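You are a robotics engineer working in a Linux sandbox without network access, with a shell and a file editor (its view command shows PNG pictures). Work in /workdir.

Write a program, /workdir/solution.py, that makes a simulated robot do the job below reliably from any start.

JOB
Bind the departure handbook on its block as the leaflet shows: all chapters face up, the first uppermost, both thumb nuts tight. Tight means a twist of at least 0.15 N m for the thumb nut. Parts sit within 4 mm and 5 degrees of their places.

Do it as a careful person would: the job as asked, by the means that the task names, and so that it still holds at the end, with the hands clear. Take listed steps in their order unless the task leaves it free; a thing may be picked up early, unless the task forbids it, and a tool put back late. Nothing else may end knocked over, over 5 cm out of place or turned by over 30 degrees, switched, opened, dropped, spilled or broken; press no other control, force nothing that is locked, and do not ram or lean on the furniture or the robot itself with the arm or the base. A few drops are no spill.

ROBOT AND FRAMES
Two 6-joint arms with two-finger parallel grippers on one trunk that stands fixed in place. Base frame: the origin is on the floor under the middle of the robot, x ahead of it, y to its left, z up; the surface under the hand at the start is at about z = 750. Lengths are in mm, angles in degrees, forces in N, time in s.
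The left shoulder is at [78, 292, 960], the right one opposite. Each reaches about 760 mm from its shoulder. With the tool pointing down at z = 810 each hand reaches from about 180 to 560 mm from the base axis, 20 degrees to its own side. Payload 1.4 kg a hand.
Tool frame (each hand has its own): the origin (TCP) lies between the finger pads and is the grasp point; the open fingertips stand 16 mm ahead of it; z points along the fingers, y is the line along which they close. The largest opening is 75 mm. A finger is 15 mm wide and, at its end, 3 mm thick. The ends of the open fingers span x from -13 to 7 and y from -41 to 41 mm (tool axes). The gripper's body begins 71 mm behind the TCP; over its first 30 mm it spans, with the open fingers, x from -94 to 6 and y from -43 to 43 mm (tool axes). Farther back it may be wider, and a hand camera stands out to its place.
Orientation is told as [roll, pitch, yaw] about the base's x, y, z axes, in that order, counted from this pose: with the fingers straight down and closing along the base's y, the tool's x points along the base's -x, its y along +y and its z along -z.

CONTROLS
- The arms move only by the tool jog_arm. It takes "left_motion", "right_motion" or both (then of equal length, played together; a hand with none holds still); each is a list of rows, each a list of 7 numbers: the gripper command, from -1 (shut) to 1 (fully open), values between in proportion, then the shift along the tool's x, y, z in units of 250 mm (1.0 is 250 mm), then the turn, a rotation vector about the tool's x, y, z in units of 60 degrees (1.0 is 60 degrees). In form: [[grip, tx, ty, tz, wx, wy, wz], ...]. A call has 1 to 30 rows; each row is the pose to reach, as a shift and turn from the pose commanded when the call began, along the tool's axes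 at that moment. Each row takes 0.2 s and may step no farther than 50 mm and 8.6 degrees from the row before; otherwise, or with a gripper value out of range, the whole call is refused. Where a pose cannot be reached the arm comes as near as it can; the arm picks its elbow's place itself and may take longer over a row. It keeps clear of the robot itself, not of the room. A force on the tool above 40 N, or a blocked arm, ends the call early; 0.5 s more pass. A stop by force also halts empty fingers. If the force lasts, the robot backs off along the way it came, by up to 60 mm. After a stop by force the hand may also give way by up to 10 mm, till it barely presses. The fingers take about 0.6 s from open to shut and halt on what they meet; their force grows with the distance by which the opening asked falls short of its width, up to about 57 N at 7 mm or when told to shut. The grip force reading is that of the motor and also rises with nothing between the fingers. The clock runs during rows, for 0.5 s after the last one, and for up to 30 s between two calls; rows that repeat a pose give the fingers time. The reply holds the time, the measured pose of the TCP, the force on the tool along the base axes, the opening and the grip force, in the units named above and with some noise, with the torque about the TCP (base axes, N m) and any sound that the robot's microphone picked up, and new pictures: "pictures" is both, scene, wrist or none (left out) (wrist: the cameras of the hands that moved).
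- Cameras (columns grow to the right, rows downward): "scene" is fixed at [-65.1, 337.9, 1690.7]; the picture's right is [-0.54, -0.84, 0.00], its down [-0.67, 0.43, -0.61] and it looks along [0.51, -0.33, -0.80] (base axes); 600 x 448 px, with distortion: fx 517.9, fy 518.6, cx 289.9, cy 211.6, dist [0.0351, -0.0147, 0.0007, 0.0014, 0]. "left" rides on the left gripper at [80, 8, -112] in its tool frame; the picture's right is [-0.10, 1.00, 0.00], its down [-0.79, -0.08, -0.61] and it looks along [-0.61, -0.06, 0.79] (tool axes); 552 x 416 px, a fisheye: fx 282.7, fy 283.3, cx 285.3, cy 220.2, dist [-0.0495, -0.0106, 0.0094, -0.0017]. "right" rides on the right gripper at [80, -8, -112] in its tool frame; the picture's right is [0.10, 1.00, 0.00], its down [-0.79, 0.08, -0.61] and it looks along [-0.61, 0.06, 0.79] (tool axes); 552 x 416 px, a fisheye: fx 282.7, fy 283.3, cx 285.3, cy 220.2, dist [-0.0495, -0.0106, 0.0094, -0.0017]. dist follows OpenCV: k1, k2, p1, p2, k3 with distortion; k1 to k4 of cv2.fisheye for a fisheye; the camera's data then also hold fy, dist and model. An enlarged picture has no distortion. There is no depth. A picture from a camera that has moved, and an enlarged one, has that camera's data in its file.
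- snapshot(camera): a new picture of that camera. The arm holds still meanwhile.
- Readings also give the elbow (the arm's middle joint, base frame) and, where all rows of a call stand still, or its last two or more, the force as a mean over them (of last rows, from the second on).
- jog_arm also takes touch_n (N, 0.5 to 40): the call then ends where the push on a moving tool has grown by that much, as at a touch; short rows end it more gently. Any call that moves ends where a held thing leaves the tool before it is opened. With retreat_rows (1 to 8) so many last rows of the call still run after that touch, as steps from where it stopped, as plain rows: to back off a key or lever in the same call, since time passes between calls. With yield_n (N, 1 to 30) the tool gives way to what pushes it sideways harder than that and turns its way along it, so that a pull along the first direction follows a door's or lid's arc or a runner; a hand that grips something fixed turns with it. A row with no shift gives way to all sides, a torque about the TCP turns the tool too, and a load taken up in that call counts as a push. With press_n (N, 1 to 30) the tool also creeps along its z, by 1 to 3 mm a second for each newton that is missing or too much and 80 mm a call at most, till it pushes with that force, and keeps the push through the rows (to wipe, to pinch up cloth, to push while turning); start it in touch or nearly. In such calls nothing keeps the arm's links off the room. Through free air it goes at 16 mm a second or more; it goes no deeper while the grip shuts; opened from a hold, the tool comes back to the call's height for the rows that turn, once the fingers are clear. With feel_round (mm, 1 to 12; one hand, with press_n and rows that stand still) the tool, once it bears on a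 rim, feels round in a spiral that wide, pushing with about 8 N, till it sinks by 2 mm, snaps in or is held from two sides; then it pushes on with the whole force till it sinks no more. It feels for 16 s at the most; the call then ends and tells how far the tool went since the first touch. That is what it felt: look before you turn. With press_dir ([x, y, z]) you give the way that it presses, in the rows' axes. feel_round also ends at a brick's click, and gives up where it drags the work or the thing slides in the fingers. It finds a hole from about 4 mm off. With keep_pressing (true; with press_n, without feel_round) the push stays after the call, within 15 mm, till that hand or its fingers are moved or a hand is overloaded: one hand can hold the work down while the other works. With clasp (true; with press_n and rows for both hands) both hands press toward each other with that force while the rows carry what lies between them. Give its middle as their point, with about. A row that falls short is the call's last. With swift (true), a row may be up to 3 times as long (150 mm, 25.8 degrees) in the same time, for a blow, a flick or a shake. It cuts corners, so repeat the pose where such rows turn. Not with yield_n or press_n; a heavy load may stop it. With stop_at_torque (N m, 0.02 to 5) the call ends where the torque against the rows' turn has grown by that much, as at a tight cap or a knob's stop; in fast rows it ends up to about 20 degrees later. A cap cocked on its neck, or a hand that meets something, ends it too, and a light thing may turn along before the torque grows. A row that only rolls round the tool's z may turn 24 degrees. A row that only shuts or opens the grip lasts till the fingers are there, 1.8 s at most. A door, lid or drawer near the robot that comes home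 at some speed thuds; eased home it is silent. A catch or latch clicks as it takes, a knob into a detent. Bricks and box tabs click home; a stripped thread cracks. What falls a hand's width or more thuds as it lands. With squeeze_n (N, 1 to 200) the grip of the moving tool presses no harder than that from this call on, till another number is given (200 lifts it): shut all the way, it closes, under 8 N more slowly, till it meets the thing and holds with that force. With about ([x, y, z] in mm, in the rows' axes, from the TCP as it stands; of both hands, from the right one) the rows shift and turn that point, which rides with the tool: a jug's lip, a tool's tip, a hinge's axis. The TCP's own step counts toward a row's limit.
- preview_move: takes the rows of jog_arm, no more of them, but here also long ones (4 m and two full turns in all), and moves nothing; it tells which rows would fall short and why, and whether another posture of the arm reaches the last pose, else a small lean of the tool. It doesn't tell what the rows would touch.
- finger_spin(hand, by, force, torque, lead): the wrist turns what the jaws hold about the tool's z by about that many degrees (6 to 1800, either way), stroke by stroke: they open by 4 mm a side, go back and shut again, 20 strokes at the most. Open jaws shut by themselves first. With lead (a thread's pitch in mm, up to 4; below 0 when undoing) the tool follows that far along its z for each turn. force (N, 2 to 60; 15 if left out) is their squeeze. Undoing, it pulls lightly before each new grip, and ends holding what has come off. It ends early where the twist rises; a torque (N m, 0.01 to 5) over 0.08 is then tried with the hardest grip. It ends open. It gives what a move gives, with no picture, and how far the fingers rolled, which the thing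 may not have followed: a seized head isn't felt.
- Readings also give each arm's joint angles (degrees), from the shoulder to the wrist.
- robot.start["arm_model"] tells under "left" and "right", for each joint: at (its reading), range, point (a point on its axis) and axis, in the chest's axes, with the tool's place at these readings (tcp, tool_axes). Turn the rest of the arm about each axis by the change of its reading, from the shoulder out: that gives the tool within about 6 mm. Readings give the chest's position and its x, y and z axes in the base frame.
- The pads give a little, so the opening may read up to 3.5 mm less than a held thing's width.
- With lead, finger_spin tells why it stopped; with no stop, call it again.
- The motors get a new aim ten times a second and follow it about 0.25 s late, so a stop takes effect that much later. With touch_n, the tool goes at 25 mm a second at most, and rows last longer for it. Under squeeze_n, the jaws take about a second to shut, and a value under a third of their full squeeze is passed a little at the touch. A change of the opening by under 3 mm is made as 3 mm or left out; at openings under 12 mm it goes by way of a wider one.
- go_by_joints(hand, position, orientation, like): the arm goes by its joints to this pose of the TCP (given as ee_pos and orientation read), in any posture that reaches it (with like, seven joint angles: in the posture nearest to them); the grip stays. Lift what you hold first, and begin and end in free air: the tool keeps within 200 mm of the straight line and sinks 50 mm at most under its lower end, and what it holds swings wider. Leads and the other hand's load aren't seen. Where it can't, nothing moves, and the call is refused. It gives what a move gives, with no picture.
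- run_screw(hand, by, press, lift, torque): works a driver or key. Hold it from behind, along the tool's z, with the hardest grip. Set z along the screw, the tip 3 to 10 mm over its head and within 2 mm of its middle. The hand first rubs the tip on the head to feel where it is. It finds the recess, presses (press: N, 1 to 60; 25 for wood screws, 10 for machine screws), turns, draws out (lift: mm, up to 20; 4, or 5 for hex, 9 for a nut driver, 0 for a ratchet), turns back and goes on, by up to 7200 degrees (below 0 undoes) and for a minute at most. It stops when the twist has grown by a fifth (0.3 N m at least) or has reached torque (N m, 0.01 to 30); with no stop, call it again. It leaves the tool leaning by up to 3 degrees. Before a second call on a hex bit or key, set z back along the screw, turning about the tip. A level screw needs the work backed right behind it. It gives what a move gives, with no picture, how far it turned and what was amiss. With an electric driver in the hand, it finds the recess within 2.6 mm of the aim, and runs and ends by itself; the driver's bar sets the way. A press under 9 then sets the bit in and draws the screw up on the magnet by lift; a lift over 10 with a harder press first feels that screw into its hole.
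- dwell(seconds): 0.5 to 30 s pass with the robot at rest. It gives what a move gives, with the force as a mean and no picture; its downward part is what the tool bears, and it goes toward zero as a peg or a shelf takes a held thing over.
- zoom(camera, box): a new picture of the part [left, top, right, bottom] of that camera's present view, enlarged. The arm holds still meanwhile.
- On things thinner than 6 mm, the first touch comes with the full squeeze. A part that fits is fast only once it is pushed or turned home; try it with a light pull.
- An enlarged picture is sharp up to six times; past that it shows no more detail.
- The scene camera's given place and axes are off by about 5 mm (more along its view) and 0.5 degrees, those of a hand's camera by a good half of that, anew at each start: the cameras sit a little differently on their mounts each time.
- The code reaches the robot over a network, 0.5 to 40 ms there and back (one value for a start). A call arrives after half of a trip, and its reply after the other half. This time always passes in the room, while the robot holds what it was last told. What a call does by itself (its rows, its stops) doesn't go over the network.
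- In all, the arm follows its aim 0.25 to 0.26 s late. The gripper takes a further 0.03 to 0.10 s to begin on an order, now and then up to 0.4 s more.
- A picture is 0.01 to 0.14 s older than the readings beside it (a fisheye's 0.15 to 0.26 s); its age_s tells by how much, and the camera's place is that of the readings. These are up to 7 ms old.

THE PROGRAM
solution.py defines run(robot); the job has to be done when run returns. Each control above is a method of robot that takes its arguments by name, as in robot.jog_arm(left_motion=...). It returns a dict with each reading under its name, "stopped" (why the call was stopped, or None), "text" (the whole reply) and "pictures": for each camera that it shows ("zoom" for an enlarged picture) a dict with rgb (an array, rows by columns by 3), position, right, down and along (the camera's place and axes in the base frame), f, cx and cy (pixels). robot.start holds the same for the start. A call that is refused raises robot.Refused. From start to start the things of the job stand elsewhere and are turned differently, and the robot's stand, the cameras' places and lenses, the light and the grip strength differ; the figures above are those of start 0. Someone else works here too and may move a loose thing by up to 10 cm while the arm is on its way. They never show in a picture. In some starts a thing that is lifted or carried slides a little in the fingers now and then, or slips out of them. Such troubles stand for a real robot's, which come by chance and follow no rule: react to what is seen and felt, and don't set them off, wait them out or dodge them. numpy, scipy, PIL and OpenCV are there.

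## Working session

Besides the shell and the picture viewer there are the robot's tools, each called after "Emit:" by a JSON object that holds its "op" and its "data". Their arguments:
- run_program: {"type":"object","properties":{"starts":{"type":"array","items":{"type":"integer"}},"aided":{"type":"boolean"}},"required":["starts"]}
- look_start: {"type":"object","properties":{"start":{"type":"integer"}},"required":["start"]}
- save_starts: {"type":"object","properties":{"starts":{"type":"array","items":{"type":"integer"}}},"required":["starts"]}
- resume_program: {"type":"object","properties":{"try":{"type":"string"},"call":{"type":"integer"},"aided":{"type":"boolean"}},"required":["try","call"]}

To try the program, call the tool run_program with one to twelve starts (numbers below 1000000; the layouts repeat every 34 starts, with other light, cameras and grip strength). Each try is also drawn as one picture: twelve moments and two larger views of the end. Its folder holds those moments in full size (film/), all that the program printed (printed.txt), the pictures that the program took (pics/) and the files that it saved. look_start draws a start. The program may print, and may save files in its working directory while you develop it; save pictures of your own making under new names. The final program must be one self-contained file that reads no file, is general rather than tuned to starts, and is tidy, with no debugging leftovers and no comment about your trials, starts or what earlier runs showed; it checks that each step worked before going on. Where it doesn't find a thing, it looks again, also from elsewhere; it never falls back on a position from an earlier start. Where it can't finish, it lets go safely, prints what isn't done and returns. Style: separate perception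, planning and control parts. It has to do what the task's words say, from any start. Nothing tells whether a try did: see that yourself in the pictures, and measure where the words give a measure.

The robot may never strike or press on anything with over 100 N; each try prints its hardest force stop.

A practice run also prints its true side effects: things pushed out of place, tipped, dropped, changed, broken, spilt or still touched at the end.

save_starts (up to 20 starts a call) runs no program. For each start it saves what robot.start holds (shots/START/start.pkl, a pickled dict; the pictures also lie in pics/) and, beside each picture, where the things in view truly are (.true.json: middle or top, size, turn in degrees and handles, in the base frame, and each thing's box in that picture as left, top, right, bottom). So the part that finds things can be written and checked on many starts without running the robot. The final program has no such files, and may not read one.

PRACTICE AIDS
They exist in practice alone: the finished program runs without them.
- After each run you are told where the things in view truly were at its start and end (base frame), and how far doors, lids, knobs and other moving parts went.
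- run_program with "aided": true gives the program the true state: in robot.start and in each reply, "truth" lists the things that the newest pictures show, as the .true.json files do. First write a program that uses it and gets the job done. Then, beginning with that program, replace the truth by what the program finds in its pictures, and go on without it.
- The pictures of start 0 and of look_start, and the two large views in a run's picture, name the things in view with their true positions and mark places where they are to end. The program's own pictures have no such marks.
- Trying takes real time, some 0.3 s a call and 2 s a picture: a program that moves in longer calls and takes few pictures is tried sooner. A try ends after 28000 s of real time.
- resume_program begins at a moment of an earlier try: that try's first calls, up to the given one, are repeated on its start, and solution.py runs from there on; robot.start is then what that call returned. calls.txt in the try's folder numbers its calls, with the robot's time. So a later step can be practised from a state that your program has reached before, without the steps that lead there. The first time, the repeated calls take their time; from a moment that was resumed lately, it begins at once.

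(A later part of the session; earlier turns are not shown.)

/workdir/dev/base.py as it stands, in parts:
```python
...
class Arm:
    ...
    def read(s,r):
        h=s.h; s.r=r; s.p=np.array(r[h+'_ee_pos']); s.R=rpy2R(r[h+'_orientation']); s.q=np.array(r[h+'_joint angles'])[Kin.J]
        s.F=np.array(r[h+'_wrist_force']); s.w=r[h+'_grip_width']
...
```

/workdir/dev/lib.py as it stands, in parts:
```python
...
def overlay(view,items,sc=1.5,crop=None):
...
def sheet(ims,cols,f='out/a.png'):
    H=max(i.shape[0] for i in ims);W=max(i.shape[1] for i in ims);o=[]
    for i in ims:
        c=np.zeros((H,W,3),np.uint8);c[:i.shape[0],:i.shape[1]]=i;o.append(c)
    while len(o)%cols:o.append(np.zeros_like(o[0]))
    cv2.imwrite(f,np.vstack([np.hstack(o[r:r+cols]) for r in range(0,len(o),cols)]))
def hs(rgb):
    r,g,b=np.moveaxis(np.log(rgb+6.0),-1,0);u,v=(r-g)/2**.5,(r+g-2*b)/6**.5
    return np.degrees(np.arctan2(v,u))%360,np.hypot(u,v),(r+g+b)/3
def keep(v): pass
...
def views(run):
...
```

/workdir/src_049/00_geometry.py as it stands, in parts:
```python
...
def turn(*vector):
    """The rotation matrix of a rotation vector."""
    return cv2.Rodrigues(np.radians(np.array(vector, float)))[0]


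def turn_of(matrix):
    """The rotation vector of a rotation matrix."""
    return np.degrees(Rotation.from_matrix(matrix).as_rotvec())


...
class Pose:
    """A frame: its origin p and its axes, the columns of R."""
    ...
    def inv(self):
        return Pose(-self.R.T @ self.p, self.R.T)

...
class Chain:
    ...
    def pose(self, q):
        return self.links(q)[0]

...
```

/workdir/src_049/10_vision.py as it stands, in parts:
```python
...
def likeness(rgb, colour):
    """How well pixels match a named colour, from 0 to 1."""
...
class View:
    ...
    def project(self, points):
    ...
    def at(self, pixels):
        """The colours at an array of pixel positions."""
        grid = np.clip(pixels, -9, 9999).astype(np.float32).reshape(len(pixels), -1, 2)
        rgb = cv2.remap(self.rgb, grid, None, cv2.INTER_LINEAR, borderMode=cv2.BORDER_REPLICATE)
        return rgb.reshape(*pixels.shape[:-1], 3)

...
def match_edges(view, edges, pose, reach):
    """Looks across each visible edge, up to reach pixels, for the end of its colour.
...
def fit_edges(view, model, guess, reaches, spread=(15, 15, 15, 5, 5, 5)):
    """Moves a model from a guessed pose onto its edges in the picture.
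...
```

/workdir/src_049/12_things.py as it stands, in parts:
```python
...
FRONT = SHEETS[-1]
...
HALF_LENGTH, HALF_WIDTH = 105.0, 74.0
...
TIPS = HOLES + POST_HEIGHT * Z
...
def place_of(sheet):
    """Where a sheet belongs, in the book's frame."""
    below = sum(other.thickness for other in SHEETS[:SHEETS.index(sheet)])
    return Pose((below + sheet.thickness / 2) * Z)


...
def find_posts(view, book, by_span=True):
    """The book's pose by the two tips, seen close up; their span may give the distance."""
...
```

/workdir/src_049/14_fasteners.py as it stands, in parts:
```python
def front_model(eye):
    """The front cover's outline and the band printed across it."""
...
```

```bash
cd /workdir && cat > dev/t60.py <<'E'
exec(open('dev/lib.py').read())
V=views('049_start172')
idx=[i for i,v in enumerate(V) if v.tag=='arrive'][:4]
ims=[]
for i in idx:
    v=V[i];print(i,v.tag,list(v.n), v.model)
    if 'S' in v.n: ims.append(overlay(v,[(front_model,v.n['S'])],1.6))
    else: ims.append(overlay(v,[],1.6))
sheet(ims,2)
E
python3 dev/t60.py; sed -n '1,271p' src/10_vision.py
```

```text
97 arrive ['S'] fisheye
98 arrive ['S'] fisheye
99 arrive ['book'] None
100 arrive ['S'] fisheye
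# ======================================================================================
# Perception: pictures, colours, and models fitted to edges
# ======================================================================================

# Hue, its tolerance, and the least and most saturation, in log-opponent colour.
HUES = {
    "red": (31, 13, 0.45, 9), "pink": (19, 18, 0.13, 0.62), "orange": (62, 13, 0.5, 9),
    "yellow": (84, 11, 0.45, 9), "green": (158, 24, 0.2, 9), "teal": (208, 18, 0.2, 9),
    "navy": (255, 17, 0.2, 9), "purple": (294, 22, 0.22, 9), "wood": (72, 18, 0.2, 0.68),
    "brass": (68, 36, 0.42, 9), "grey": (0, 999, -1, 0.15),
}


def tone(rgb):
    """The hue, saturation and brightness of white-balanced pixels."""
    r, g, b = np.moveaxis(np.log(rgb + 6.0), -1, 0)
    u, v = (r - g) / 2 ** 0.5, (r + g - 2 * b) / 6 ** 0.5
    return np.degrees(np.arctan2(v, u)), np.hypot(u, v), (r + g + b) / 3


def likeness(rgb, colour):
    """How well pixels match a named colour, from 0 to 1."""
    hue, saturation, brightness = tone(rgb)
    if colour == "black":
        return np.clip((4.45 - brightness) / 0.3, 0, 1) * np.clip(3 - saturation / 0.13, 0, 1)
    middle, tolerance, least, most = HUES[colour]
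    off = (hue - middle + 180) % 360 - 180
    return (np.clip(2 - 1.5 * np.abs(off) / tolerance, 0, 1)
            * np.clip(0.5 + (saturation - least) / 0.14, 0, 1)
            * np.clip(0.5 + (most - saturation) / 0.14, 0, 1))


class Solid:
    """A convex body that may hide things from a camera."""

    def __init__(self, corners):
        self.faces = np.unique(ConvexHull(corners).equations.round(5), axis=0)

    def hides(self, eye, points):
        start = self.faces[:, :3] @ eye + self.faces[:, 3]
        rate = (points - eye) @ self.faces[:, :3].T + 1e-9
        cross = -start / rate
        enter = np.where(rate < 0, cross, 0).max(1)
        leave = np.where(rate > 0, cross, 1).min(1)
        return np.maximum(enter, 0) < np.minimum(leave, 1) - 1e-4


def box_corners(low, high):
    return np.array(list(itertools.product(*zip(low, high))), float)


def hand_parts(width):
    """The corners of the gripper's fingers and body, a little enlarged (tool axes)."""
    finger = np.array([[8, -1, 19], [-14, -1, 19], [8, 5, 19], [-14, 5, 19], [8, -1, -75],
                       [8, 31, -55], [8, 31, -75], [-94, -1, -60], [-94, 25, -60]])
    fingers = [(finger + Y * width / 2) * [1, side, 1] for side in (-1, 1)]
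    return fingers + [box_corners([-94, -56, -140], [8, 56, -62])]


class View:
    """A picture with its camera's pose and lens, and what stands in its way."""

    def __init__(self, picture, correction=Pose(), balance=(1, 1, 1), solids=()):
        rgb = np.asarray(picture["rgb"], np.float32) * np.float32(balance)
        self.rgb = cv2.GaussianBlur(rgb, (0, 0), 0.7)
        axes = Rotation.from_matrix(np.c_[picture["right"], picture["down"], picture["along"]])
        self.pose = correction @ Pose(picture["position"], axes.as_matrix())
        self.focal = np.array([picture["f"], picture.get("fy", picture["f"])])
        self.model, self.dist = picture.get("model"), picture.get("dist")
        self.centre = np.array([picture["cx"], picture["cy"]]) - (0.5 if self.model else 0.0)
        self.solids = list(solids)

    def behind(self, boxes):
        """The same view, with boxes (frame, low, high) in its way as well."""
        view = copy.copy(self)
        view.solids = self.solids + [Solid(frame @ box_corners(*box)) for frame, *box in boxes]
        return view

    def project(self, points):
        local = self.pose.inv @ np.reshape(points, (-1, 3))
        if self.model == "fisheye":
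            radius = np.hypot(local[:, 0], local[:, 1]) + 1e-9
            angle = np.arctan2(radius, local[:, 2])
            bent = angle * np.polyval(np.r_[self.dist[::-1], 1], np.minimum(angle, 1.5) ** 2)
            flat = local[:, :2] * (bent / radius)[:, None]
        else:
            flat = local[:, :2] / np.maximum(local[:, 2:], 1e-3)
            if self.model:
                square = np.minimum((flat ** 2).sum(1, keepdims=True), 1)
                flat = flat * (1 + self.dist[0] * square + self.dist[1] * square ** 2)
        return flat * self.focal + self.centre

    def sees(self, points):
        points = np.reshape(points, (-1, 3))
        pixels = self.project(points)
        seen = ((pixels > 3) & (pixels < np.array(self.rgb.shape[1::-1]) - 4)).all(1)
        if self.model == "fisheye":
            seen &= np.linalg.norm((pixels - self.centre) / self.focal, axis=1) < 0.98
        for solid in self.solids:
            seen[seen] = ~solid.hides(self.pose.p, points[seen])
        return seen

    def at(self, pixels):
        """The colours at an array of pixel positions."""
        grid = np.clip(pixels, -9, 9999).astype(np.float32).reshape(len(pixels), -1, 2)
        rgb = cv2.remap(self.rgb, grid, None, cv2.INTER_LINEAR, borderMode=cv2.BORDER_REPLICATE)
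        return rgb.reshape(*pixels.shape[:-1], 3)

    def colours(self, points):
        """The colours at an array of points in space."""
        return self.at(self.project(points).reshape(*points.shape[:-1], 2))

    def share(self, points, colour):
        """How much of the visible ones of these points has the colour."""
        points = points[self.sees(points)]
        return float(likeness(self.colours(points), colour).mean()) if len(points) else 0.0


def grid_points(low, high, z, step):
    xs, ys = (np.arange(a, b + 1e-6, step) for a, b in zip(low, high))
    return np.stack(np.meshgrid(xs, ys, [z], indexing="ij"), -1)[:, :, 0]


def patch(low, high, step=4.0, z=0.0):
    return grid_points(low, high, z, step).reshape(-1, 3)


def search_plane(view, pattern, frame, extent, yaws, step=3.0, count=1):
    """Finds where a pattern of (points, colour, weight) lies best in a frame's xy plane.

    Returns (pose, score) for the best places; a perfect and wholly visible match scores 1.
    """
    reach = int(max(np.linalg.norm(points, axis=1).max() for points, _, _ in pattern) / step) + 2
    half = (np.ceil(np.divide(extent, step)) + reach) * step
    grid = frame @ grid_points(-half, half, 0, step)
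    seen = view.sees(grid).reshape(grid.shape[:2])
    rgb = view.colours(grid)
    maps = {colour: np.float32((2 * likeness(rgb, colour) - 1) * seen) for _, colour, _ in pattern}
    maps = {colour: cv2.GaussianBlur(sharp, (0, 0), 0.6) for colour, sharp in maps.items()}
    scores = np.zeros((len(yaws), *seen.shape), np.float32)
    for score, yaw in zip(scores, yaws):
        kernels = {colour: np.zeros((2 * reach + 1,) * 2, np.float32) for colour in maps}
        for points, colour, weight in pattern:
            cells = np.round(points @ turn(0, 0, yaw).T / step).astype(int)[:, :2] + reach
            np.add.at(kernels[colour], tuple(cells.T), weight / len(points))
        for colour, kernel in kernels.items():
            score += cv2.filter2D(maps[colour], -1, kernel, borderType=cv2.BORDER_CONSTANT)
    scores = scores[:, reach:-reach, reach:-reach] / sum(abs(weight) for _, _, weight in pattern)
    grid, places = grid[reach:-reach, reach:-reach], []
    for _ in range(count):
        k, i, j = np.unravel_index(scores.argmax(), scores.shape)
        places.append((Pose(grid[i, j], frame.R @ turn(0, 0, yaws[k])), float(scores[k, i, j])))
        scores[:, np.linalg.norm(grid - grid[i, j], axis=2) < 22] = -1
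    return places


def best_of(findings):
    """The best one of several (pose, score)."""
    return max(findings, key=lambda finding: finding[1])


class Edges:
    """Points on a model's edges, each with its edge's direction and the coloured side."""

    def __init__(self):
        self.rows = np.zeros((0, 3, 3))
        self.colours = np.zeros(0, "U12")
        self.solids = []

    def add(self, points, along, inward, colour):
        self.rows = np.vstack([self.rows, np.stack(np.broadcast_arrays(points, along, inward), 1)])
        self.colours = np.r_[self.colours, [colour] * len(points)]

    def include(self, other, pose):
        points, along, inward = other.rows.transpose(1, 0, 2)
        moved = np.stack([pose @ points, along @ pose.R.T, inward @ pose.R.T], 1)
        self.rows = np.vstack([self.rows, moved])
        self.colours = np.r_[self.colours, other.colours]

    def keep(self, chosen):
        self.rows, self.colours = self.rows[chosen], self.colours[chosen]

    def line(self, a, b, inward, colour, step=5.0):
        a, b = np.array(a, float), np.array(b, float)
        count = max(2, int(np.linalg.norm(b - a) / step))
        shares = (np.arange(count)[:, None] + 0.75) / (count + 0.5)
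        self.add(a + shares * (b - a), unit(b - a), unit(inward), colour)

    def arc(self, centre, radius, angles, side, colour):
        """A level arc; side is 1 where the colour lies outside it and -1 where inside."""
        angles = np.radians(angles)
        outward = np.c_[np.cos(angles), np.sin(angles), 0 * angles]
        self.add(centre + radius * outward, np.cross(Z, outward), side * outward, colour)

    def outline(self, low, high, eye, colour, step=5.0):
        """The silhouette of a box as seen from the eye."""
        bounds = np.array([low, high], float)
        facing = np.array([eye < bounds[0], eye > bounds[1]])
        for k, (i, j) in enumerate([(1, 2), (2, 0), (0, 1)]):
            for m, n in itertools.product((0, 1), repeat=2):
                if facing[m, i] != facing[n, j]:
                    ends, inward = bounds.copy(), np.zeros(3)
                    ends[:, i], ends[:, j] = bounds[m, i], bounds[n, j]
                    inward[i], inward[j] = 1 - 2 * m, 1 - 2 * n
                    self.line(*ends, inward, colour, step)


def match_edges(view, edges, pose, reach):
    """Looks across each visible edge, up to reach pixels, for the end of its colour.

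    Returns the model's points, the pixels found, the outward normals and the matches' strengths.
    """
    seen = view.sees(pose @ edges.rows[:, 0])
    for solid in edges.solids:
        seen[seen] = ~solid.hides(pose.inv @ view.pose.p, edges.rows[seen, 0])
    if not seen.any():
        return np.zeros((0, 3)), np.zeros((0, 2)), np.zeros((0, 2)), np.zeros(0)
    (points, along, inward), colours = edges.rows[seen].transpose(1, 0, 2), edges.colours[seen]
    pixels = view.project(pose @ points)
    normals = unit(view.project(pose @ (points + 0.1 * along)) - pixels)[:, ::-1] * [1, -1]
    inside = view.project(pose @ (points + 0.1 * inward)) - pixels
    normals *= np.where((normals * inside).sum(1, keepdims=True) > 0, -1, 1)
    offsets = np.arange(-reach - 3, reach + 3.1, 0.5)
    rgb = view.at(pixels[:, None] + offsets[None, :, None] * normals[:, None])
    like = np.zeros(rgb.shape[:2])
    for colour in set(colours) - {"any"}:
        like[colours == colour] = likeness(rgb[colours == colour], colour)
    shifted = [np.s_[:, 6 + k:len(offsets) - 6 + k] for k in range(-6, 7)]
    ending = (np.mean([like[s] for s in shifted[1:5]], 0)
              * (1 - 0.8 * np.mean([like[s] for s in shifted[9:]], 0)))
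    change = np.linalg.norm(rgb[shifted[8]] - rgb[shifted[4]], axis=2)
    ending[colours == "any"] = (change / (change + 12))[colours == "any"]
    peak = (change >= np.roll(change, 1, 1)) & (change >= np.roll(change, -1, 1))
    peak[:, [0, -1]] = False
    strength = peak * ending * change / (change + 8)
    best = np.clip((strength * (1 - 0.3 * (offsets[6:-6] / reach) ** 2)).argmax(1), 1, None)
    rows = np.arange(len(best))
    a, b, c = (change[rows, best + k] for k in (-1, 0, 1))
    found = offsets[6 + best] + 0.25 * np.clip((c - a) / (2 * b - a - c + 1e-6), -1, 1)
    return points, pixels + found[:, None] * normals, normals, strength[rows, best]


def fit_edges(view, model, guess, reaches, spread=(15, 15, 15, 5, 5, 5)):
    """Moves a model from a guessed pose onto its edges in the picture.

    model(eye) gives the edges in the model's frame, and spread how far the guess may be off along
    and about the model's axes. Returns the pose and the share of the edges that bear it out.
    """
    spread, state = np.array(spread, float), np.zeros(6)

    def posed(x):
        return guess @ Pose(x[:3] * spread[:3], turn(*(x[3:] * spread[3:])))

    for reach in reaches:
        pose = posed(state)
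        edges = model(pose.inv @ view.pose.p)
        points, found, normals, strength = match_edges(view, edges, pose, reach)
        if (strength > 0.15).sum() < 8:
            return guess, 0.0

        def misses(x):
            return ((view.project(posed(x) @ points) - found) * normals).sum(1)

        for scale in np.array([1, 0.7, 0.5, 0.35, 0.25]) * max(reach, 3) * 0.8:
            miss = misses(state)
            J = np.array([(misses(state + 0.01 * e) - miss) / 0.01 for e in np.eye(6)]).T
            weight = (strength > 0.15) * strength / scale ** 2 / (1 + (miss / scale) ** 2) ** 2
            state -= np.linalg.solve(J.T * weight @ J + np.eye(6), J.T @ (weight * miss) + state)
    return posed(state), float(((np.abs(misses(state)) < 1.5) & (strength > 0.15)).mean())
```

View /workdir/out/a.png

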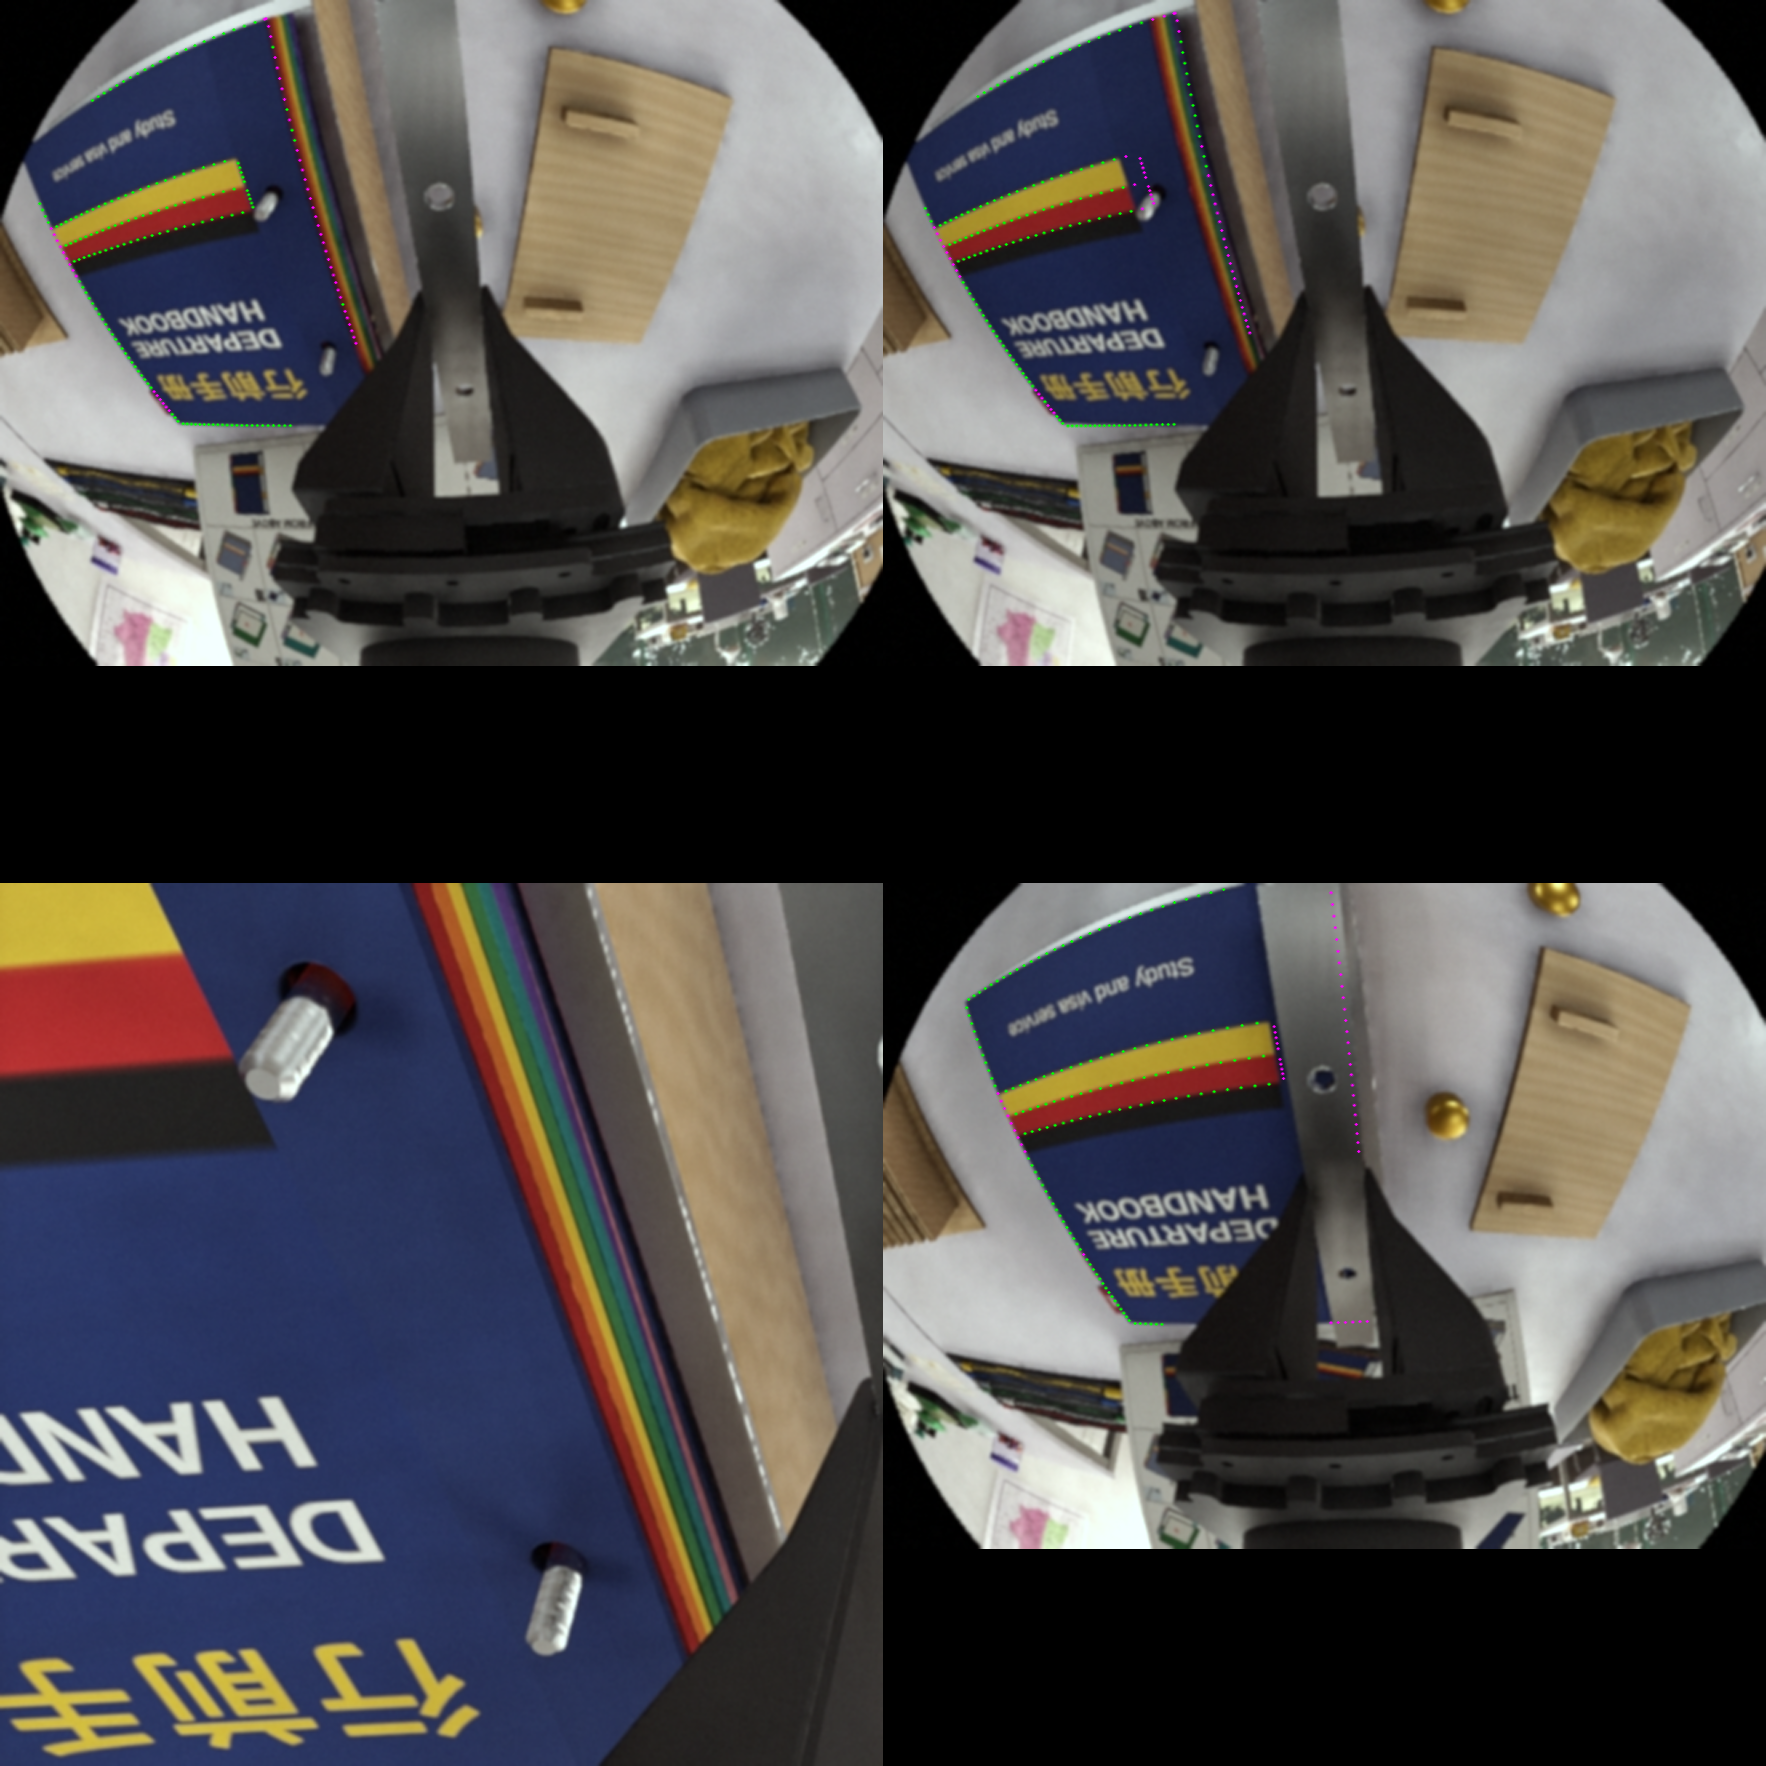

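```bash
cd /workdir
cat > dev/t61.py <<'E'
exec(open('dev/lib.py').read())
V=views('049_start172')
v=V[97];S=v.n['S']
e=front_model(S.inv@v.pose.p)
pts,found,nr,st=match_edges(v,e,S,3)
px=v.project(S@pts)
m=pts[:,1]>73.9
print(pts[m][:3],(S.inv@v.pose.p))
print('miss',((found-px)*nr).sum(1)[m][::3]);print('st',st[m][::3])
k=np.flatnonzero(m)[20]
off=np.arange(-7,18,1.)
rgb=v.at((px[k]+off[:,None]*nr[k])[None])[0]
for o,c in zip(off,rgb): print(o,c.round(),np.round(hs(c),2),likeness(c,'navy').round(2))
E
python3 dev/t61.py; sed -n '1,320p' src/12_things.py
```

```text
[[-102.    74.    -1.5]
 [ -98.    74.    -1.5]
 [ -94.    74.    -1.5]] [-101.39  133.5   140.88]
miss [ 0.43  0.58  0.43 -2.75 -2.75 -2.75 -2.25  0.18 -2.75 -2.25 -0.84 -2.25 -2.75]
st [0.01 0.01 0.03 0.   0.   0.   0.   0.1  0.   0.   0.27 0.   0.  ]
-7.0 [29. 36. 69.] [256.39   0.55   3.88] 1.0
-6.0 [29. 36. 68.] [256.41   0.56   3.86] 1.0
-5.0 [27. 34. 66.] [256.37   0.57   3.83] 1.0
-4.0 [28. 33. 64.] [258.86   0.55   3.81] 1.0
-3.0 [30. 32. 61.] [265.64   0.48   3.81] 1.0
-2.0 [36. 29. 53.] [288.72   0.38   3.79] 0.0
-1.0 [47. 25. 43.] [337.56   0.4    3.76] 0.0
0.0 [66. 24. 33.] [12.78  0.63  3.78] 0.0
1.0 [88. 30. 28.] [32.86  0.82  3.88] 0.0
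2.0 [109.  41.  26.] [47.22  0.93  4.02] 0.0
3.0 [126.  58.  27.] [58.55  0.98  4.18] 0.0
4.0 [137.  78.  31.] [67.36  0.96  4.34] 0.0
5.0 [141.  97.  37.] [73.7   0.89  4.46] 0.0
6.0 [130. 105.  42.] [79.27  0.78  4.5 ] 0.0
7.0 [100.  96.  40.] [87.24  0.66  4.37] 0.0
8.0 [67. 81. 40.] [104.96   0.47   4.19] 0.0
9.0 [47. 74. 49.] [153.79   0.32   4.12] 0.0
10.0 [41. 71. 61.] [194.11   0.36   4.14] 0.0
11.0 [43. 64. 69.] [218.19   0.33   4.15] 0.0
12.0 [49. 57. 72.] [249.15   0.24   4.17] 0.81
13.0 [54. 49. 70.] [286.29   0.23   4.15] 0.0
14.0 [50. 40. 60.] [303.68   0.26   4.02] 0.0
15.0 [39. 29. 46.] [310.45   0.27   3.78] 0.0
16.0 [34. 26. 37.] [317.27   0.21   3.64] 0.0
17.0 [39. 33. 37.] [339.08   0.11   3.74] 0.0
# ======================================================================================
# Perception: the things of the job
# ======================================================================================

TABLE = 750.0

# The sheets in the leaflet's order, from the bottom up, with the place of the tab along the
# fore-edge. A sheet's frame lies in its middle: x runs up the page, y to the spine and z out of
# its face.
Sheet = collections.namedtuple("Sheet", "name colour thickness tab")
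SHEETS = [
    Sheet("daily life chapter", "pink", 4.0, -87),
    Sheet("enrolment chapter", "purple", 4.0, -58),
    Sheet("insurance chapter", "teal", 4.0, -29),
    Sheet("bank chapter", "green", 4.0, 0),
    Sheet("housing chapter", "yellow", 4.0, 29),
    Sheet("flight chapter", "orange", 4.0, 58),
    Sheet("visa chapter", "red", 4.0, 87),
    Sheet("front cover", "navy", 3.0, None),
]
FRONT = SHEETS[-1]
STACK = sum(sheet.thickness for sheet in SHEETS)
HALF_LENGTH, HALF_WIDTH = 105.0, 74.0
HOLES = np.array([[-40.0, 62.0, 0.0], [40.0, 62.0, 0.0]])
HOLE_RADIUS = 3.5
SHEET_WEIGHT = 1.1
PAGE_CORNER = (29.0, 51.0)    # where the white page meets the coloured header and spine band

# The book's frame lies in the middle of the back cover's upper face, with a sheet's axes.
BOOK_LEVEL = 813.0
POST_HEIGHT, POST_RADIUS = 46.0, 2.5
TIPS = HOLES + POST_HEIGHT * Z

# The sorter's frame lies in the middle of the standing sheets' upper edges, with x along them.
SORTER_LEVEL, WALL_HEIGHT = 904.0, 51.0
SLOTS = np.arange(-105, 106, 30)


def tipped(stance, shift, lean):
    """The pose of a sheet that stood upright in the sorter, with its foot shifted, and leaning."""
    foot = stance.p - HALF_WIDTH * Z
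    return Pose(foot + shift, turn(lean, 0, 0)) @ stance.shifted(-foot)


def place_of(sheet):
    """Where a sheet belongs, in the book's frame."""
    below = sum(other.thickness for other in SHEETS[:SHEETS.index(sheet)])
    return Pose((below + sheet.thickness / 2) * Z)


def sheet_boxes(sheet):
    half = np.array([HALF_LENGTH, HALF_WIDTH, sheet.thickness / 2])
    boxes = [np.array([-half, half])]
    if sheet.tab is not None:
        boxes.append(np.array([[sheet.tab - 13, -85, -1.5], [sheet.tab + 13, -HALF_WIDTH, 1.5]]))
    return boxes


def sorter_boxes(stances):
    """The sorter's walls, its base and the sheets in it, as (frame, low, high)."""
    sheets = [(pose, low + 0.3, high - 0.3) for sheet, pose in stances.items()
              for low, high in sheet_boxes(sheet)]
    return sheets + [(Pose(), (-82, -125, -160), (82, 125, WALL_HEIGHT - 2 * HALF_WIDTH)),
                     (Pose(), (-115, -125, -160), (115, 125, -146))]


def outline_model(sheet, eye):
    edges = Edges()
    for low, high in sheet_boxes(sheet):
        edges.outline(low, high, eye, sheet.colour)
    return edges


def sorter_model(stances):
    """The outlines of the sheets that stand in the sorter."""
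    solids = [Solid(frame @ box_corners(*box)) for frame, *box in sorter_boxes(stances)]

    def model(eye):
        edges = Edges()
        edges.solids = solids
        for sheet, pose in stances.items():
            edges.include(outline_model(sheet, pose.inv @ eye), pose)
        return edges

    return model


def edge_pattern(sheet, y=0.0):
    """The upper edge of a standing sheet."""
    edge = patch((-100, y), (100, y))
    beside = np.vstack([edge + 9 * Y, edge - 9 * Y, edge[:8] - 38 * X, edge[-8:] + 38 * X])
    return [(edge, sheet.colour, 1.0), (beside, sheet.colour, -0.7)]


def row_pattern(stances):
    return [part for sheet, pose in stances.items() for part in edge_pattern(sheet, pose.p[1])]


def read_slots(view, sheets, row):
    """Tells by their colours how sheets stand in the slots of a row that is roughly known.

    Returns their poses in the sorter's frame, and how much is seen of the one that is least seen.
    """
    ys = np.arange(-180, 181)
    shares = [[view.share(row @ patch((-100, y), (100, y)), sheet.colour) for y in ys]
              for sheet in sheets]
    shares, options = cv2.dilate(np.array(shares), np.ones((1, 15))), []
    for middle in sorted(range(-74, 75, 2), key=abs):
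        table = shares[:, middle + SLOTS - ys[0]]
        pairs = linear_sum_assignment(table, maximize=True)
        options.append(((SLOTS[pairs[1]], table[pairs].min()), table[pairs].sum()))
    slots, least = best_of(options)[0]
    stances = [Pose([0, y, -HALF_WIDTH], turn(-90, 0, 0)) for y in slots]
    return dict(zip(sheets, stances)), least


def find_sorter(view, sheets, near, extent=(260, 300)):
    """The sorter's pose, how well it is borne out, and how these sheets stand in it."""
    search = partial(search_plane, view, frame=Pose([*near, SORTER_LEVEL]), extent=extent,
                     yaws=range(-36, 37, 3))
    edges = [search(edge_pattern(sheet))[0][0] for sheet in sheets]
    *middle, yaw = np.median([(*edge.p, edge.yaw) for edge in edges], axis=0)
    stances, least = read_slots(view, sheets, Pose(middle, turn(0, 0, yaw)))
    model, spread = sorter_model(stances), (20, 15, 12, 3, 3, 4)
    sorter, support = best_of(fit_edges(view, model, guess, (24, 16, 10, 6, 3), spread)
                              for guess, _ in search(row_pattern(stances), count=3))
    return sorter, support * (least > 0.25), stances


def track_sorter(view, stances, guess):
    """The sorter near a guessed pose or, failing that, farther around it."""
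    fit = partial(fit_edges, view, sorter_model(stances), spread=(8, 8, 5, 1, 1.5, 2))
    near = fit(guess, (16, 10, 6, 3))
    if near[1] > 0.75:
        return near
    guesses = [guess @ Pose(y * Y) for y in range(-45, 46, 15)]
    if len(stances) > 1:    # a lone sheet's edge matches anywhere along itself
        pattern = row_pattern(stances)
        guesses.append(search_plane(view, pattern, guess, (120, 120), range(-15, 16, 3))[0][0])
    far = best_of(fit(other, (24, 16, 10, 6, 3)) for other in guesses)
    return far if far[1] > near[1] + 0.1 else near


def find_stance(view, sheet, sorter, stances):
    """How a sheet stands in its slot or, after a fall, leans on the slot's walls or beside them."""
    def fit(guess, spread):
        model = partial(outline_model, sheet)
        return fit_edges(view, model, sorter @ guess, (24, 16, 10, 6, 3), spread)

    others = {other: pose for other, pose in stances.items() if other is not sheet}
    view = view.behind((sorter @ frame, *box) for frame, *box in sorter_boxes(others))
    upright = stances[sheet]
    seen, support = fit(upright, (2, 1, 2, 1.5, 1, 0.3))
    if support < 0.7:
        guesses = [tipped(upright, WALL_HEIGHT * Z, lean) for lean in range(-54, 55, 12)]
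        guesses += [tipped(upright, y * Y, lean) for y in (-15, 15) for lean in (-8, 8)]
        fallen = best_of(fit(guess, (10, 4, 6, 6, 4, 2)) for guess in guesses)
        if fallen[1] > max(0.55, support + 0.15):
            seen, support = fallen
    return sorter.inv @ seen, support


def cover_model(eye):
    """The back cover with the dark gap around it."""
    edges, corner = Edges(), np.array([HALF_LENGTH + 0.7, HALF_WIDTH + 0.7, 0.01])
    edges.outline(-corner, corner, eye, "navy")
    return edges


def find_book(view, tops, near, extent=(260, 300)):
    """The book on its block, by one of the sheets that may lie on top; None is the back cover."""
    findings = []
    for top in tops:
        model, place = (face_model(top), place_of(top)) if top else (cover_model, Pose())
        pattern, frame = face_pattern(top or FRONT), Pose([*near[:2], BOOK_LEVEL]) @ place
        guess, _ = search_plane(view, pattern, frame, extent, range(-40, 41, 5))[0]
        seen, support = fit_edges(view, model, guess, (24, 14, 8, 4, 3), (15, 15, 12, 3, 3, 4))
        findings.append((seen @ place.inv, support))
    return best_of(findings)


def face_pattern(sheet):
    around = patch((-119, -88), (119, 88), 3)
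    x, y = around[:, 0], around[:, 1]
    inside = (np.abs(x) < HALF_LENGTH) & (np.abs(y) < HALF_WIDTH)
    if sheet.tab is None:
        return [(around[inside], sheet.colour, 1.0), (around[~inside], sheet.colour, -0.7)]
    header, band = x > PAGE_CORNER[0], y > PAGE_CORNER[1]
    parts = [(inside & header, 1.0), (inside & band, 0.7), (inside & ~header & ~band, -0.7),
             (~inside, -1.0)]
    return [(around[part], sheet.colour, weight) for part, weight in parts]


def face_model(sheet):
    """The edges of a sheet that lies face up: outline, page and holes."""
    half, colour = sheet.thickness / 2, sheet.colour

    def model(eye):
        edges = Edges()
        edges.outline(*sheet_boxes(sheet)[0], eye, colour, 4.0)
        if sheet.tab is not None:
            edges.keep((edges.rows[:, 0, :2] > np.add(PAGE_CORNER, 1.5)).any(1))
            corner = (*PAGE_CORNER, half)
            edges.line(corner, (-HALF_LENGTH, PAGE_CORNER[1], half), Y, colour)
            edges.line(corner, (PAGE_CORNER[0], -HALF_WIDTH, half), X, colour)
        for hole in HOLES:
            near = np.degrees(np.arctan2(*(eye - hole)[1::-1]))
            edges.arc(hole + half * Z, HOLE_RADIUS, near + np.arange(-80, 81, 20), 1, colour)
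        return edges

    return model


def find_face(view, sheet, guess):
    """A sheet that is held face up, near a guessed pose or, failing that, farther around it."""
    model, pattern, spread = face_model(sheet), face_pattern(sheet), (10, 10, 10, 4, 4, 3)
    found = fit_edges(view, model, guess, (12, 7, 4, 3), spread)
    for extent, yaws, levels in ((30, range(-12, 13, 3), range(-18, 19, 9)),
                                 (80, range(-30, 31, 3), range(-50, 31, 10))):
        if found[1] > 0.8:
            break
        places = [search_plane(view, pattern, guess.shifted(level * Z), (extent, extent), yaws)[0]
                  for level in levels]
        places.sort(key=lambda place: -place[1])
        found = best_of([found] + [fit_edges(view, model, place, (18, 12, 7, 4, 3), spread)
                                   for place, _ in places[:3]])
    return found


def find_tip(view, frame, tip, extent=4.0):
    """Where the tip of a post is that is expected near a point of a level frame."""
    shifts = patch((-extent, -extent), (extent, extent), 0.15)
    away = unit((tip - frame.inv @ view.pose.p) * (1, 1, 0))
    normals = np.array([turn(0, 0, a) @ away for a in [*range(-90, 91, 10)] + [-90, 90] * 7])
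    axis = tip - np.outer(np.r_[[1] * 19, np.repeat(np.arange(2.0, 9), 2)], Z)
    inside, outside = (view.colours(frame @ (shifts[:, None] + axis + radius * normals))
                       for radius in (POST_RADIUS - 0.3, POST_RADIUS + 0.45))
    change = np.linalg.norm(inside - outside, axis=2)
    greyer = tone(outside)[1] - tone(inside)[1]
    score = (change / (change + 25) + greyer).mean(1)
    return tip + shifts[score.argmax()], score.max()


def find_posts(view, book, by_span=True):
    """The book's pose by the two tips, seen close up; their span may give the distance."""
    tips, scores = zip(*(find_tip(view, book, tip) for tip in TIPS))
    span, middle = tips[1] - tips[0], np.mean(tips, 0)
    farther = np.ptp(TIPS[:, 0]) / np.linalg.norm(span) - 1
    if by_span:
        middle += farther * (middle - book.inv @ view.pose.p)
    seen = Pose(middle, turn_onto(X, span)) @ Pose(-TIPS.mean(0))
    return book @ seen, min(scores) * (abs(farther) < 0.035)


# The outline of a finger as its camera sees it, from its inner face (tool axes).
FINGER = np.array([[-41.7, 1.7, -25], [-7.1, 0, 14.3], [5.9, 0, 14.3], [5.9, 2.7, 14.3],
                   [5.8, 7.5, -12.3], [5.6, 19.2, -40]])


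def find_fingers(view, tool, width):
    edges = Edges()
    for side in (-1, 1):
        corners = (FINGER + Y * width / 2) * [1, side, 1]
        inwards = [side * Y, side * Y, -Z, -side * Y, -side * Y]
        for a, b, inward in zip(corners, corners[1:], inwards):
            edges.line(a, b, inward, "black", 2.0 if inward[1] else 0.8)
    return fit_edges(view, lambda eye: edges, tool, (16, 10, 6, 4), (3, 3, 3, 0.3, 0.3, 0.3))


def white_balance(view):
    """The gains that make the table's top grey."""
    points = patch((220, -500), (620, 560), 10, TABLE)
    rgb = view.at(view.project(points[view.sees(points)]))
    plain = rgb[(np.ptp(rgb, axis=1) < 0.3 * rgb.max(1)) & (rgb.mean(1) > 80)]
    return plain.mean() / np.median(plain, axis=0) if len(plain) > 50 else np.ones(3)


class Camera:
    """A hand's camera, with its colour cast and its true place on the gripper."""

    def __init__(self, robot, arm):
        self.robot, self.arm = robot, arm
        self.mount, self.balance, self.calibrated = Pose(), np.ones(3), False
        self.picture = robot.start["pictures"][arm.hand]
        self.place = arm.pose.inv @ self._view(self.picture).pose
        self.last = self._view(self.picture)

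    def _view(self, picture):
        correction = self.arm.pose @ self.mount @ self.arm.reading.inv
        return View(picture, correction, self.balance, self.arm.solids())

    def look(self):
        self.picture = self.robot.snapshot(camera=self.arm.hand)["pictures"][self.arm.hand]
        self.last = self._view(self.picture)
        keep(self.last) #DBG
        return self.last

    def close_up(self, points, margin=12):
        """An enlarged picture around points of the last view."""
        pixels = self.last.project(points)
        size = np.array(self.last.rgb.shape[1::-1])
        low = np.clip(pixels.min(0) - margin, 0, size - 2 * margin)
        high = np.clip(pixels.max(0) + margin, 2 * margin, size)
        reply = self.robot.zoom(camera=self.arm.hand, box=[int(v) for v in (*low, *high)])
        keep(self._view(reply["pictures"]["zoom"])) #DBG
        return self._view(reply["pictures"]["zoom"])

    def calibrate(self):
        """Takes the colour cast from the table and the mount's error from the open fingers."""
        self.balance = self.balance * white_balance(self.look())
        view = self._view(self.picture)
        view.solids = []
        seen, support = find_fingers(view, self.arm.pose, self.arm.width)
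        if support > 0.6:
            self.mount, self.calibrated = seen.inv @ self.arm.pose @ self.mount, True
        dbg("calibrate", self.arm.hand, self.balance, ps(self.mount), support) #DBG
        self.last = self._view(self.picture)
        return self.last
```

```bash
cd /workdir && cat > dev/t62.py <<'E'
exec(open('dev/lib.py').read())
old=front_model
def new(eye):
    e=old(eye);e.keep(e.rows[:,0,1]<HALF_WIDTH-.01);return e
R=[]
for run in sorted(glob.glob('runs/04[689]_start*')):
    run=run.split('/')[1]
    V=views(run)
    I=[i for i,v in enumerate(V) if v.tag=='arrive' and 'book' in v.n]
    if not I: continue
    i=I[0]
    guess=V[i-1].n['S']
    if run.endswith(('172','135')): guess=Pose(V[i-2].n['S'].p+(0,-1,1),turn(0,0,V[i-2].n['S'].yaw))
    out=[]
    for m in (old,new):
        S,sup=fit_edges(V[i-1],m,guess,(16,9,5,3),(8,8,6,1.2,1.2,2))
        book,sc=find_posts(V[i],S@place_of(FRONT).inv,by_span=False)
        t=(S.inv@book@TIPS-TIPS)[:,:2].ravel()
        out.append(np.r_[t,sup,turn_of(S.R)[:2]])
    # seated nuts
    seat=[[],[]]
    for k in range(i+1,len(V)):
        v=V[k]
        if v.tag=='arrive' and v.model is None and 'S' in v.n and V[k-1].model and 'S' in V[k-1].n:
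            p=V[k-1].n['S'].inv@v.n['S'].p
            for j in (0,1):
                if np.linalg.norm(p[:2]-TIPS[j,:2])<6 and 8<p[2]<16: seat[j].append(p[:2]-TIPS[j,:2])
    s=np.r_[np.mean(seat[0],0) if seat[0] else [np.nan]*2,np.mean(seat[1],0) if seat[1] else [np.nan]*2]
    print(run,out[0].round(1),out[1].round(2),s.round(1))
    R.append(np.r_[out[0],out[1],s])
R=np.array(R);np.save('out/t62.npy',R)
ok=~np.isnan(R).any(1)&(np.abs(R[:,0])<3)
for nm,a in (('old',R[ok,:4]),('new',R[ok,7:11])):
    d=a-R[ok,14:];print(nm,'mean',a.mean(0),'sd',a.std(0),'diff',d.mean(0),d.std(0))
E
python3 dev/t62.py
```

```text
046_start101 [0.7 0.4 0.7 0.8 0.8 0.  0. ] [0.73 0.35 0.72 0.8  0.9  0.01 0.02] [0.6 0.9 1.  1.3]
046_start104 [ 0.7 -0.2  0.7  0.6  0.8  0.   0. ] [ 0.73 -0.4   0.72  0.65  0.93  0.01  0.03] [ 0.6 -0.2  1.1  1.2]
046_start109 [0.7 0.4 0.7 0.9 0.8 0.1 0. ] [0.73 0.35 0.72 0.95 0.93 0.09 0.01] [0.6 0.4 1.2 1.2]
046_start120 [ 1.3  0.8  1.2  1.4  0.9 -0.1 -0. ] [ 1.03  0.5   1.02  0.95  0.92 -0.08  0.08] [0.6 0.8 1.1 1.3]
046_start133 [1.1 0.1 1.1 0.8 0.8 0.4 0.2] [1.18 0.05 1.17 0.65 0.91 0.36 0.19] [0.5 0.4 1.  1.3]
046_start147 [ 1.   0.4  0.9  1.1  0.8 -0.1  0. ] [ 1.03  0.05  1.02  0.8   0.92 -0.15  0.04] [0.6 0.6 1.2 1.5]
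046_start151 [ 0.9  0.8  0.9  1.1  0.8  0.  -0. ] [ 0.8   0.5   0.8   0.95  0.9  -0.01  0.03] [0.8 1.4 1.1 1.3]
046_start157 [0.6 0.2 0.6 0.9 0.9 0.2 0.1] [0.73 0.2  0.72 0.95 0.93 0.2  0.08] [0.6 0.1 1.1 1. ]
046_start72 [ 0.7  0.2  0.7  1.1  0.9 -0.   0. ] [ 0.8   0.06  0.8   0.94  0.94 -0.04  0.06] [ 0.6 -1.1  0.8  2.3]
046_start73 [ 0.8 -0.1  0.8  0.5  0.7 -0.   0. ] [ 0.8  -0.1   0.8   0.5   0.92 -0.02  0.02] [0.6 0.1 1.2 1.1]
046_start84 [ 0.8  0.4  0.8  0.9  0.9  0.1 -0. ] [0.8  0.05 0.8  0.8  0.92 0.02 0.  ] [0.5 0.8 1.2 1.5]
046_start98 [ 0.7  0.1  0.6  0.9  0.8  0.  -0.2] [ 0.65  0.2   0.65  0.95  0.9   0.01 -0.25] [0.6 0.1 1.  1.5]
048_start140 [ 0.7 -0.1  0.7  0.8  0.8 -0.   0. ] [ 0.88 -0.09  0.87  0.79  0.91 -0.01  0.01] [0.6 1.  1.  1.2]
048_start141 [ 0.2  0.5  0.2  0.9  0.9  0.1 -0. ] [ 0.28  0.5   0.27  0.95  0.94  0.03 -0.04] [-0.2  0.1  0.2  1.3]
048_start142 [ 0.9  0.5  0.9  1.4  0.9  0.1 -0.1] [ 0.88  0.35  0.87  1.1   0.93 -0.02 -0.02] [ 0.9 -0.1  0.9  1.5]
048_start145 [1.  0.1 1.  0.6 0.9 0.2 0. ] [ 1.1   0.05  1.1   0.8   0.93  0.17 -0.03] [ 0.4 -0.1  0.8  1.1]
048_start150 [0.7 0.1 0.7 0.9 0.8 0.1 0.1] [0.73 0.05 0.72 0.95 0.9  0.07 0.1 ] [0.5 0.1 1.1 1.3]
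048_start154 [ 1.3 -0.4  1.3 -1.   0.8 -0.   0.1] [ 1.4  -0.4   1.4  -0.85  0.86 -0.08 -0.04] [ 0.3 -0.   0.9  0.3]
048_start155 [0.6 0.2 0.6 0.9 0.8 0.1 0. ] [ 0.73  0.2   0.72  0.95  0.91  0.12 -0.01] [0.6 0.1 1.  1.3]
048_start162 [ 1.   0.2  0.9  0.8  0.8 -0.1  0. ] [ 0.95  0.05  0.95  0.65  0.91 -0.11  0.05] [0.5 0.2 1.1 1.3]
048_start167 [ 0.8 -0.1  0.8 -0.2  0.8  0.2  0.2] [ 0.8  -0.1   0.8  -0.25  0.91  0.2   0.24] [0.3 0.3 0.9 0.5]
048_start168 [ 0.7 -0.2  0.7  0.8  0.8  0.1 -0. ] [ 0.73 -0.1   0.72  0.8   0.93  0.13 -0.02] [ 0.6 -0.1  1.2  1.4]
048_start169 [ 0.9 -0.2  0.9  0.8  0.8 -0.   0.4] [ 0.95 -0.09  0.95  0.79  0.92 -0.02  0.35] [ 0.5 -0.2  1.1  1.3]
049_start135 [0.7 0.1 0.6 0.6 0.8 0.  0. ] [0.65 0.2  0.65 0.65 0.88 0.03 0.01] [-0.2  0.4  0.5  1. ]
049_start160 [ 0.7  0.2  0.7  0.9  0.8 -0.  -0.4] [ 0.73  0.2   0.72  0.95  0.91 -0.01 -0.37] [0.1 0.4 0.6 1.6]
049_start170 [ 0.4  0.1  0.4  0.9  0.9  0.  -0. ] [ 0.58 -0.1   0.57  0.8   0.94  0.    0.  ] [ 0.5 -0.3  0.6  1. ]
049_start171 [ 0.7  0.5  0.6  1.1  0.9  0.  -0. ] [0.73 0.35 0.72 0.95 0.91 0.01 0.01] [0.5 0.5 0.9 1.3]
049_start172 [ 0.6 -0.1  0.6  0.8  0.8  0.1  0. ] [ 0.5  -0.09  0.5   0.79  0.91  0.09  0.01] [nan nan nan nan]
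049_start173 [ 0.7  0.7  0.7  1.2  0.9  0.  -0. ] [ 0.73  0.05  0.72  0.8   0.91 -0.14  0.09] [0.  0.5 0.5 1.7]
049_start177 [ 0.7 -0.1  0.7  0.6  0.8  0.1  0. ] [0.73 0.05 0.72 0.8  0.92 0.15 0.02] [ 0.1 -0.1  0.4  1.2]
049_start178 [ 1.   0.2  0.9  0.9  0.8  0.  -0. ] [ 1.03  0.2   1.02  0.95  0.92  0.01 -0.03] [0.5 0.4 0.9 1.5]
049_start180 [ 0.9  0.8  0.9  1.5  0.9 -0.  -0. ] [ 0.88  0.35  0.87  1.1   0.9  -0.17  0.04] [0.2 0.6 0.6 1.7]
049_start181 [ 1.   0.2  0.9  0.8  0.8  0.1 -0. ] [0.88 0.05 0.87 0.8  0.91 0.06 0.01] [-0.2  1.1  0.4  1.3]
049_start188 [ 1.  -0.1  0.9  0.6  0.8 -0.1 -0.1] [ 0.73 -0.1   0.72  0.35  0.92  0.02  0.05] [0.2 0.9 0.7 0.8]
049_start201 [-0.2 -0.1 -0.2  0.8  0.9  0.5 -0.2] [-0.17 -0.1  -0.18  0.65  0.93  0.45 -0.22] [-0.5  0.2  0.1  1.5]
old mean [0.77 0.18 0.77 0.83] sd [0.27 0.31 0.27 0.44] diff [ 0.38 -0.13 -0.1  -0.45] [0.31 0.44 0.28 0.28]
new mean [0.79 0.1  0.79 0.74] sd [0.25 0.22 0.25 0.37] diff [ 0.4  -0.2  -0.08 -0.54] [0.29 0.45 0.27 0.25]
```

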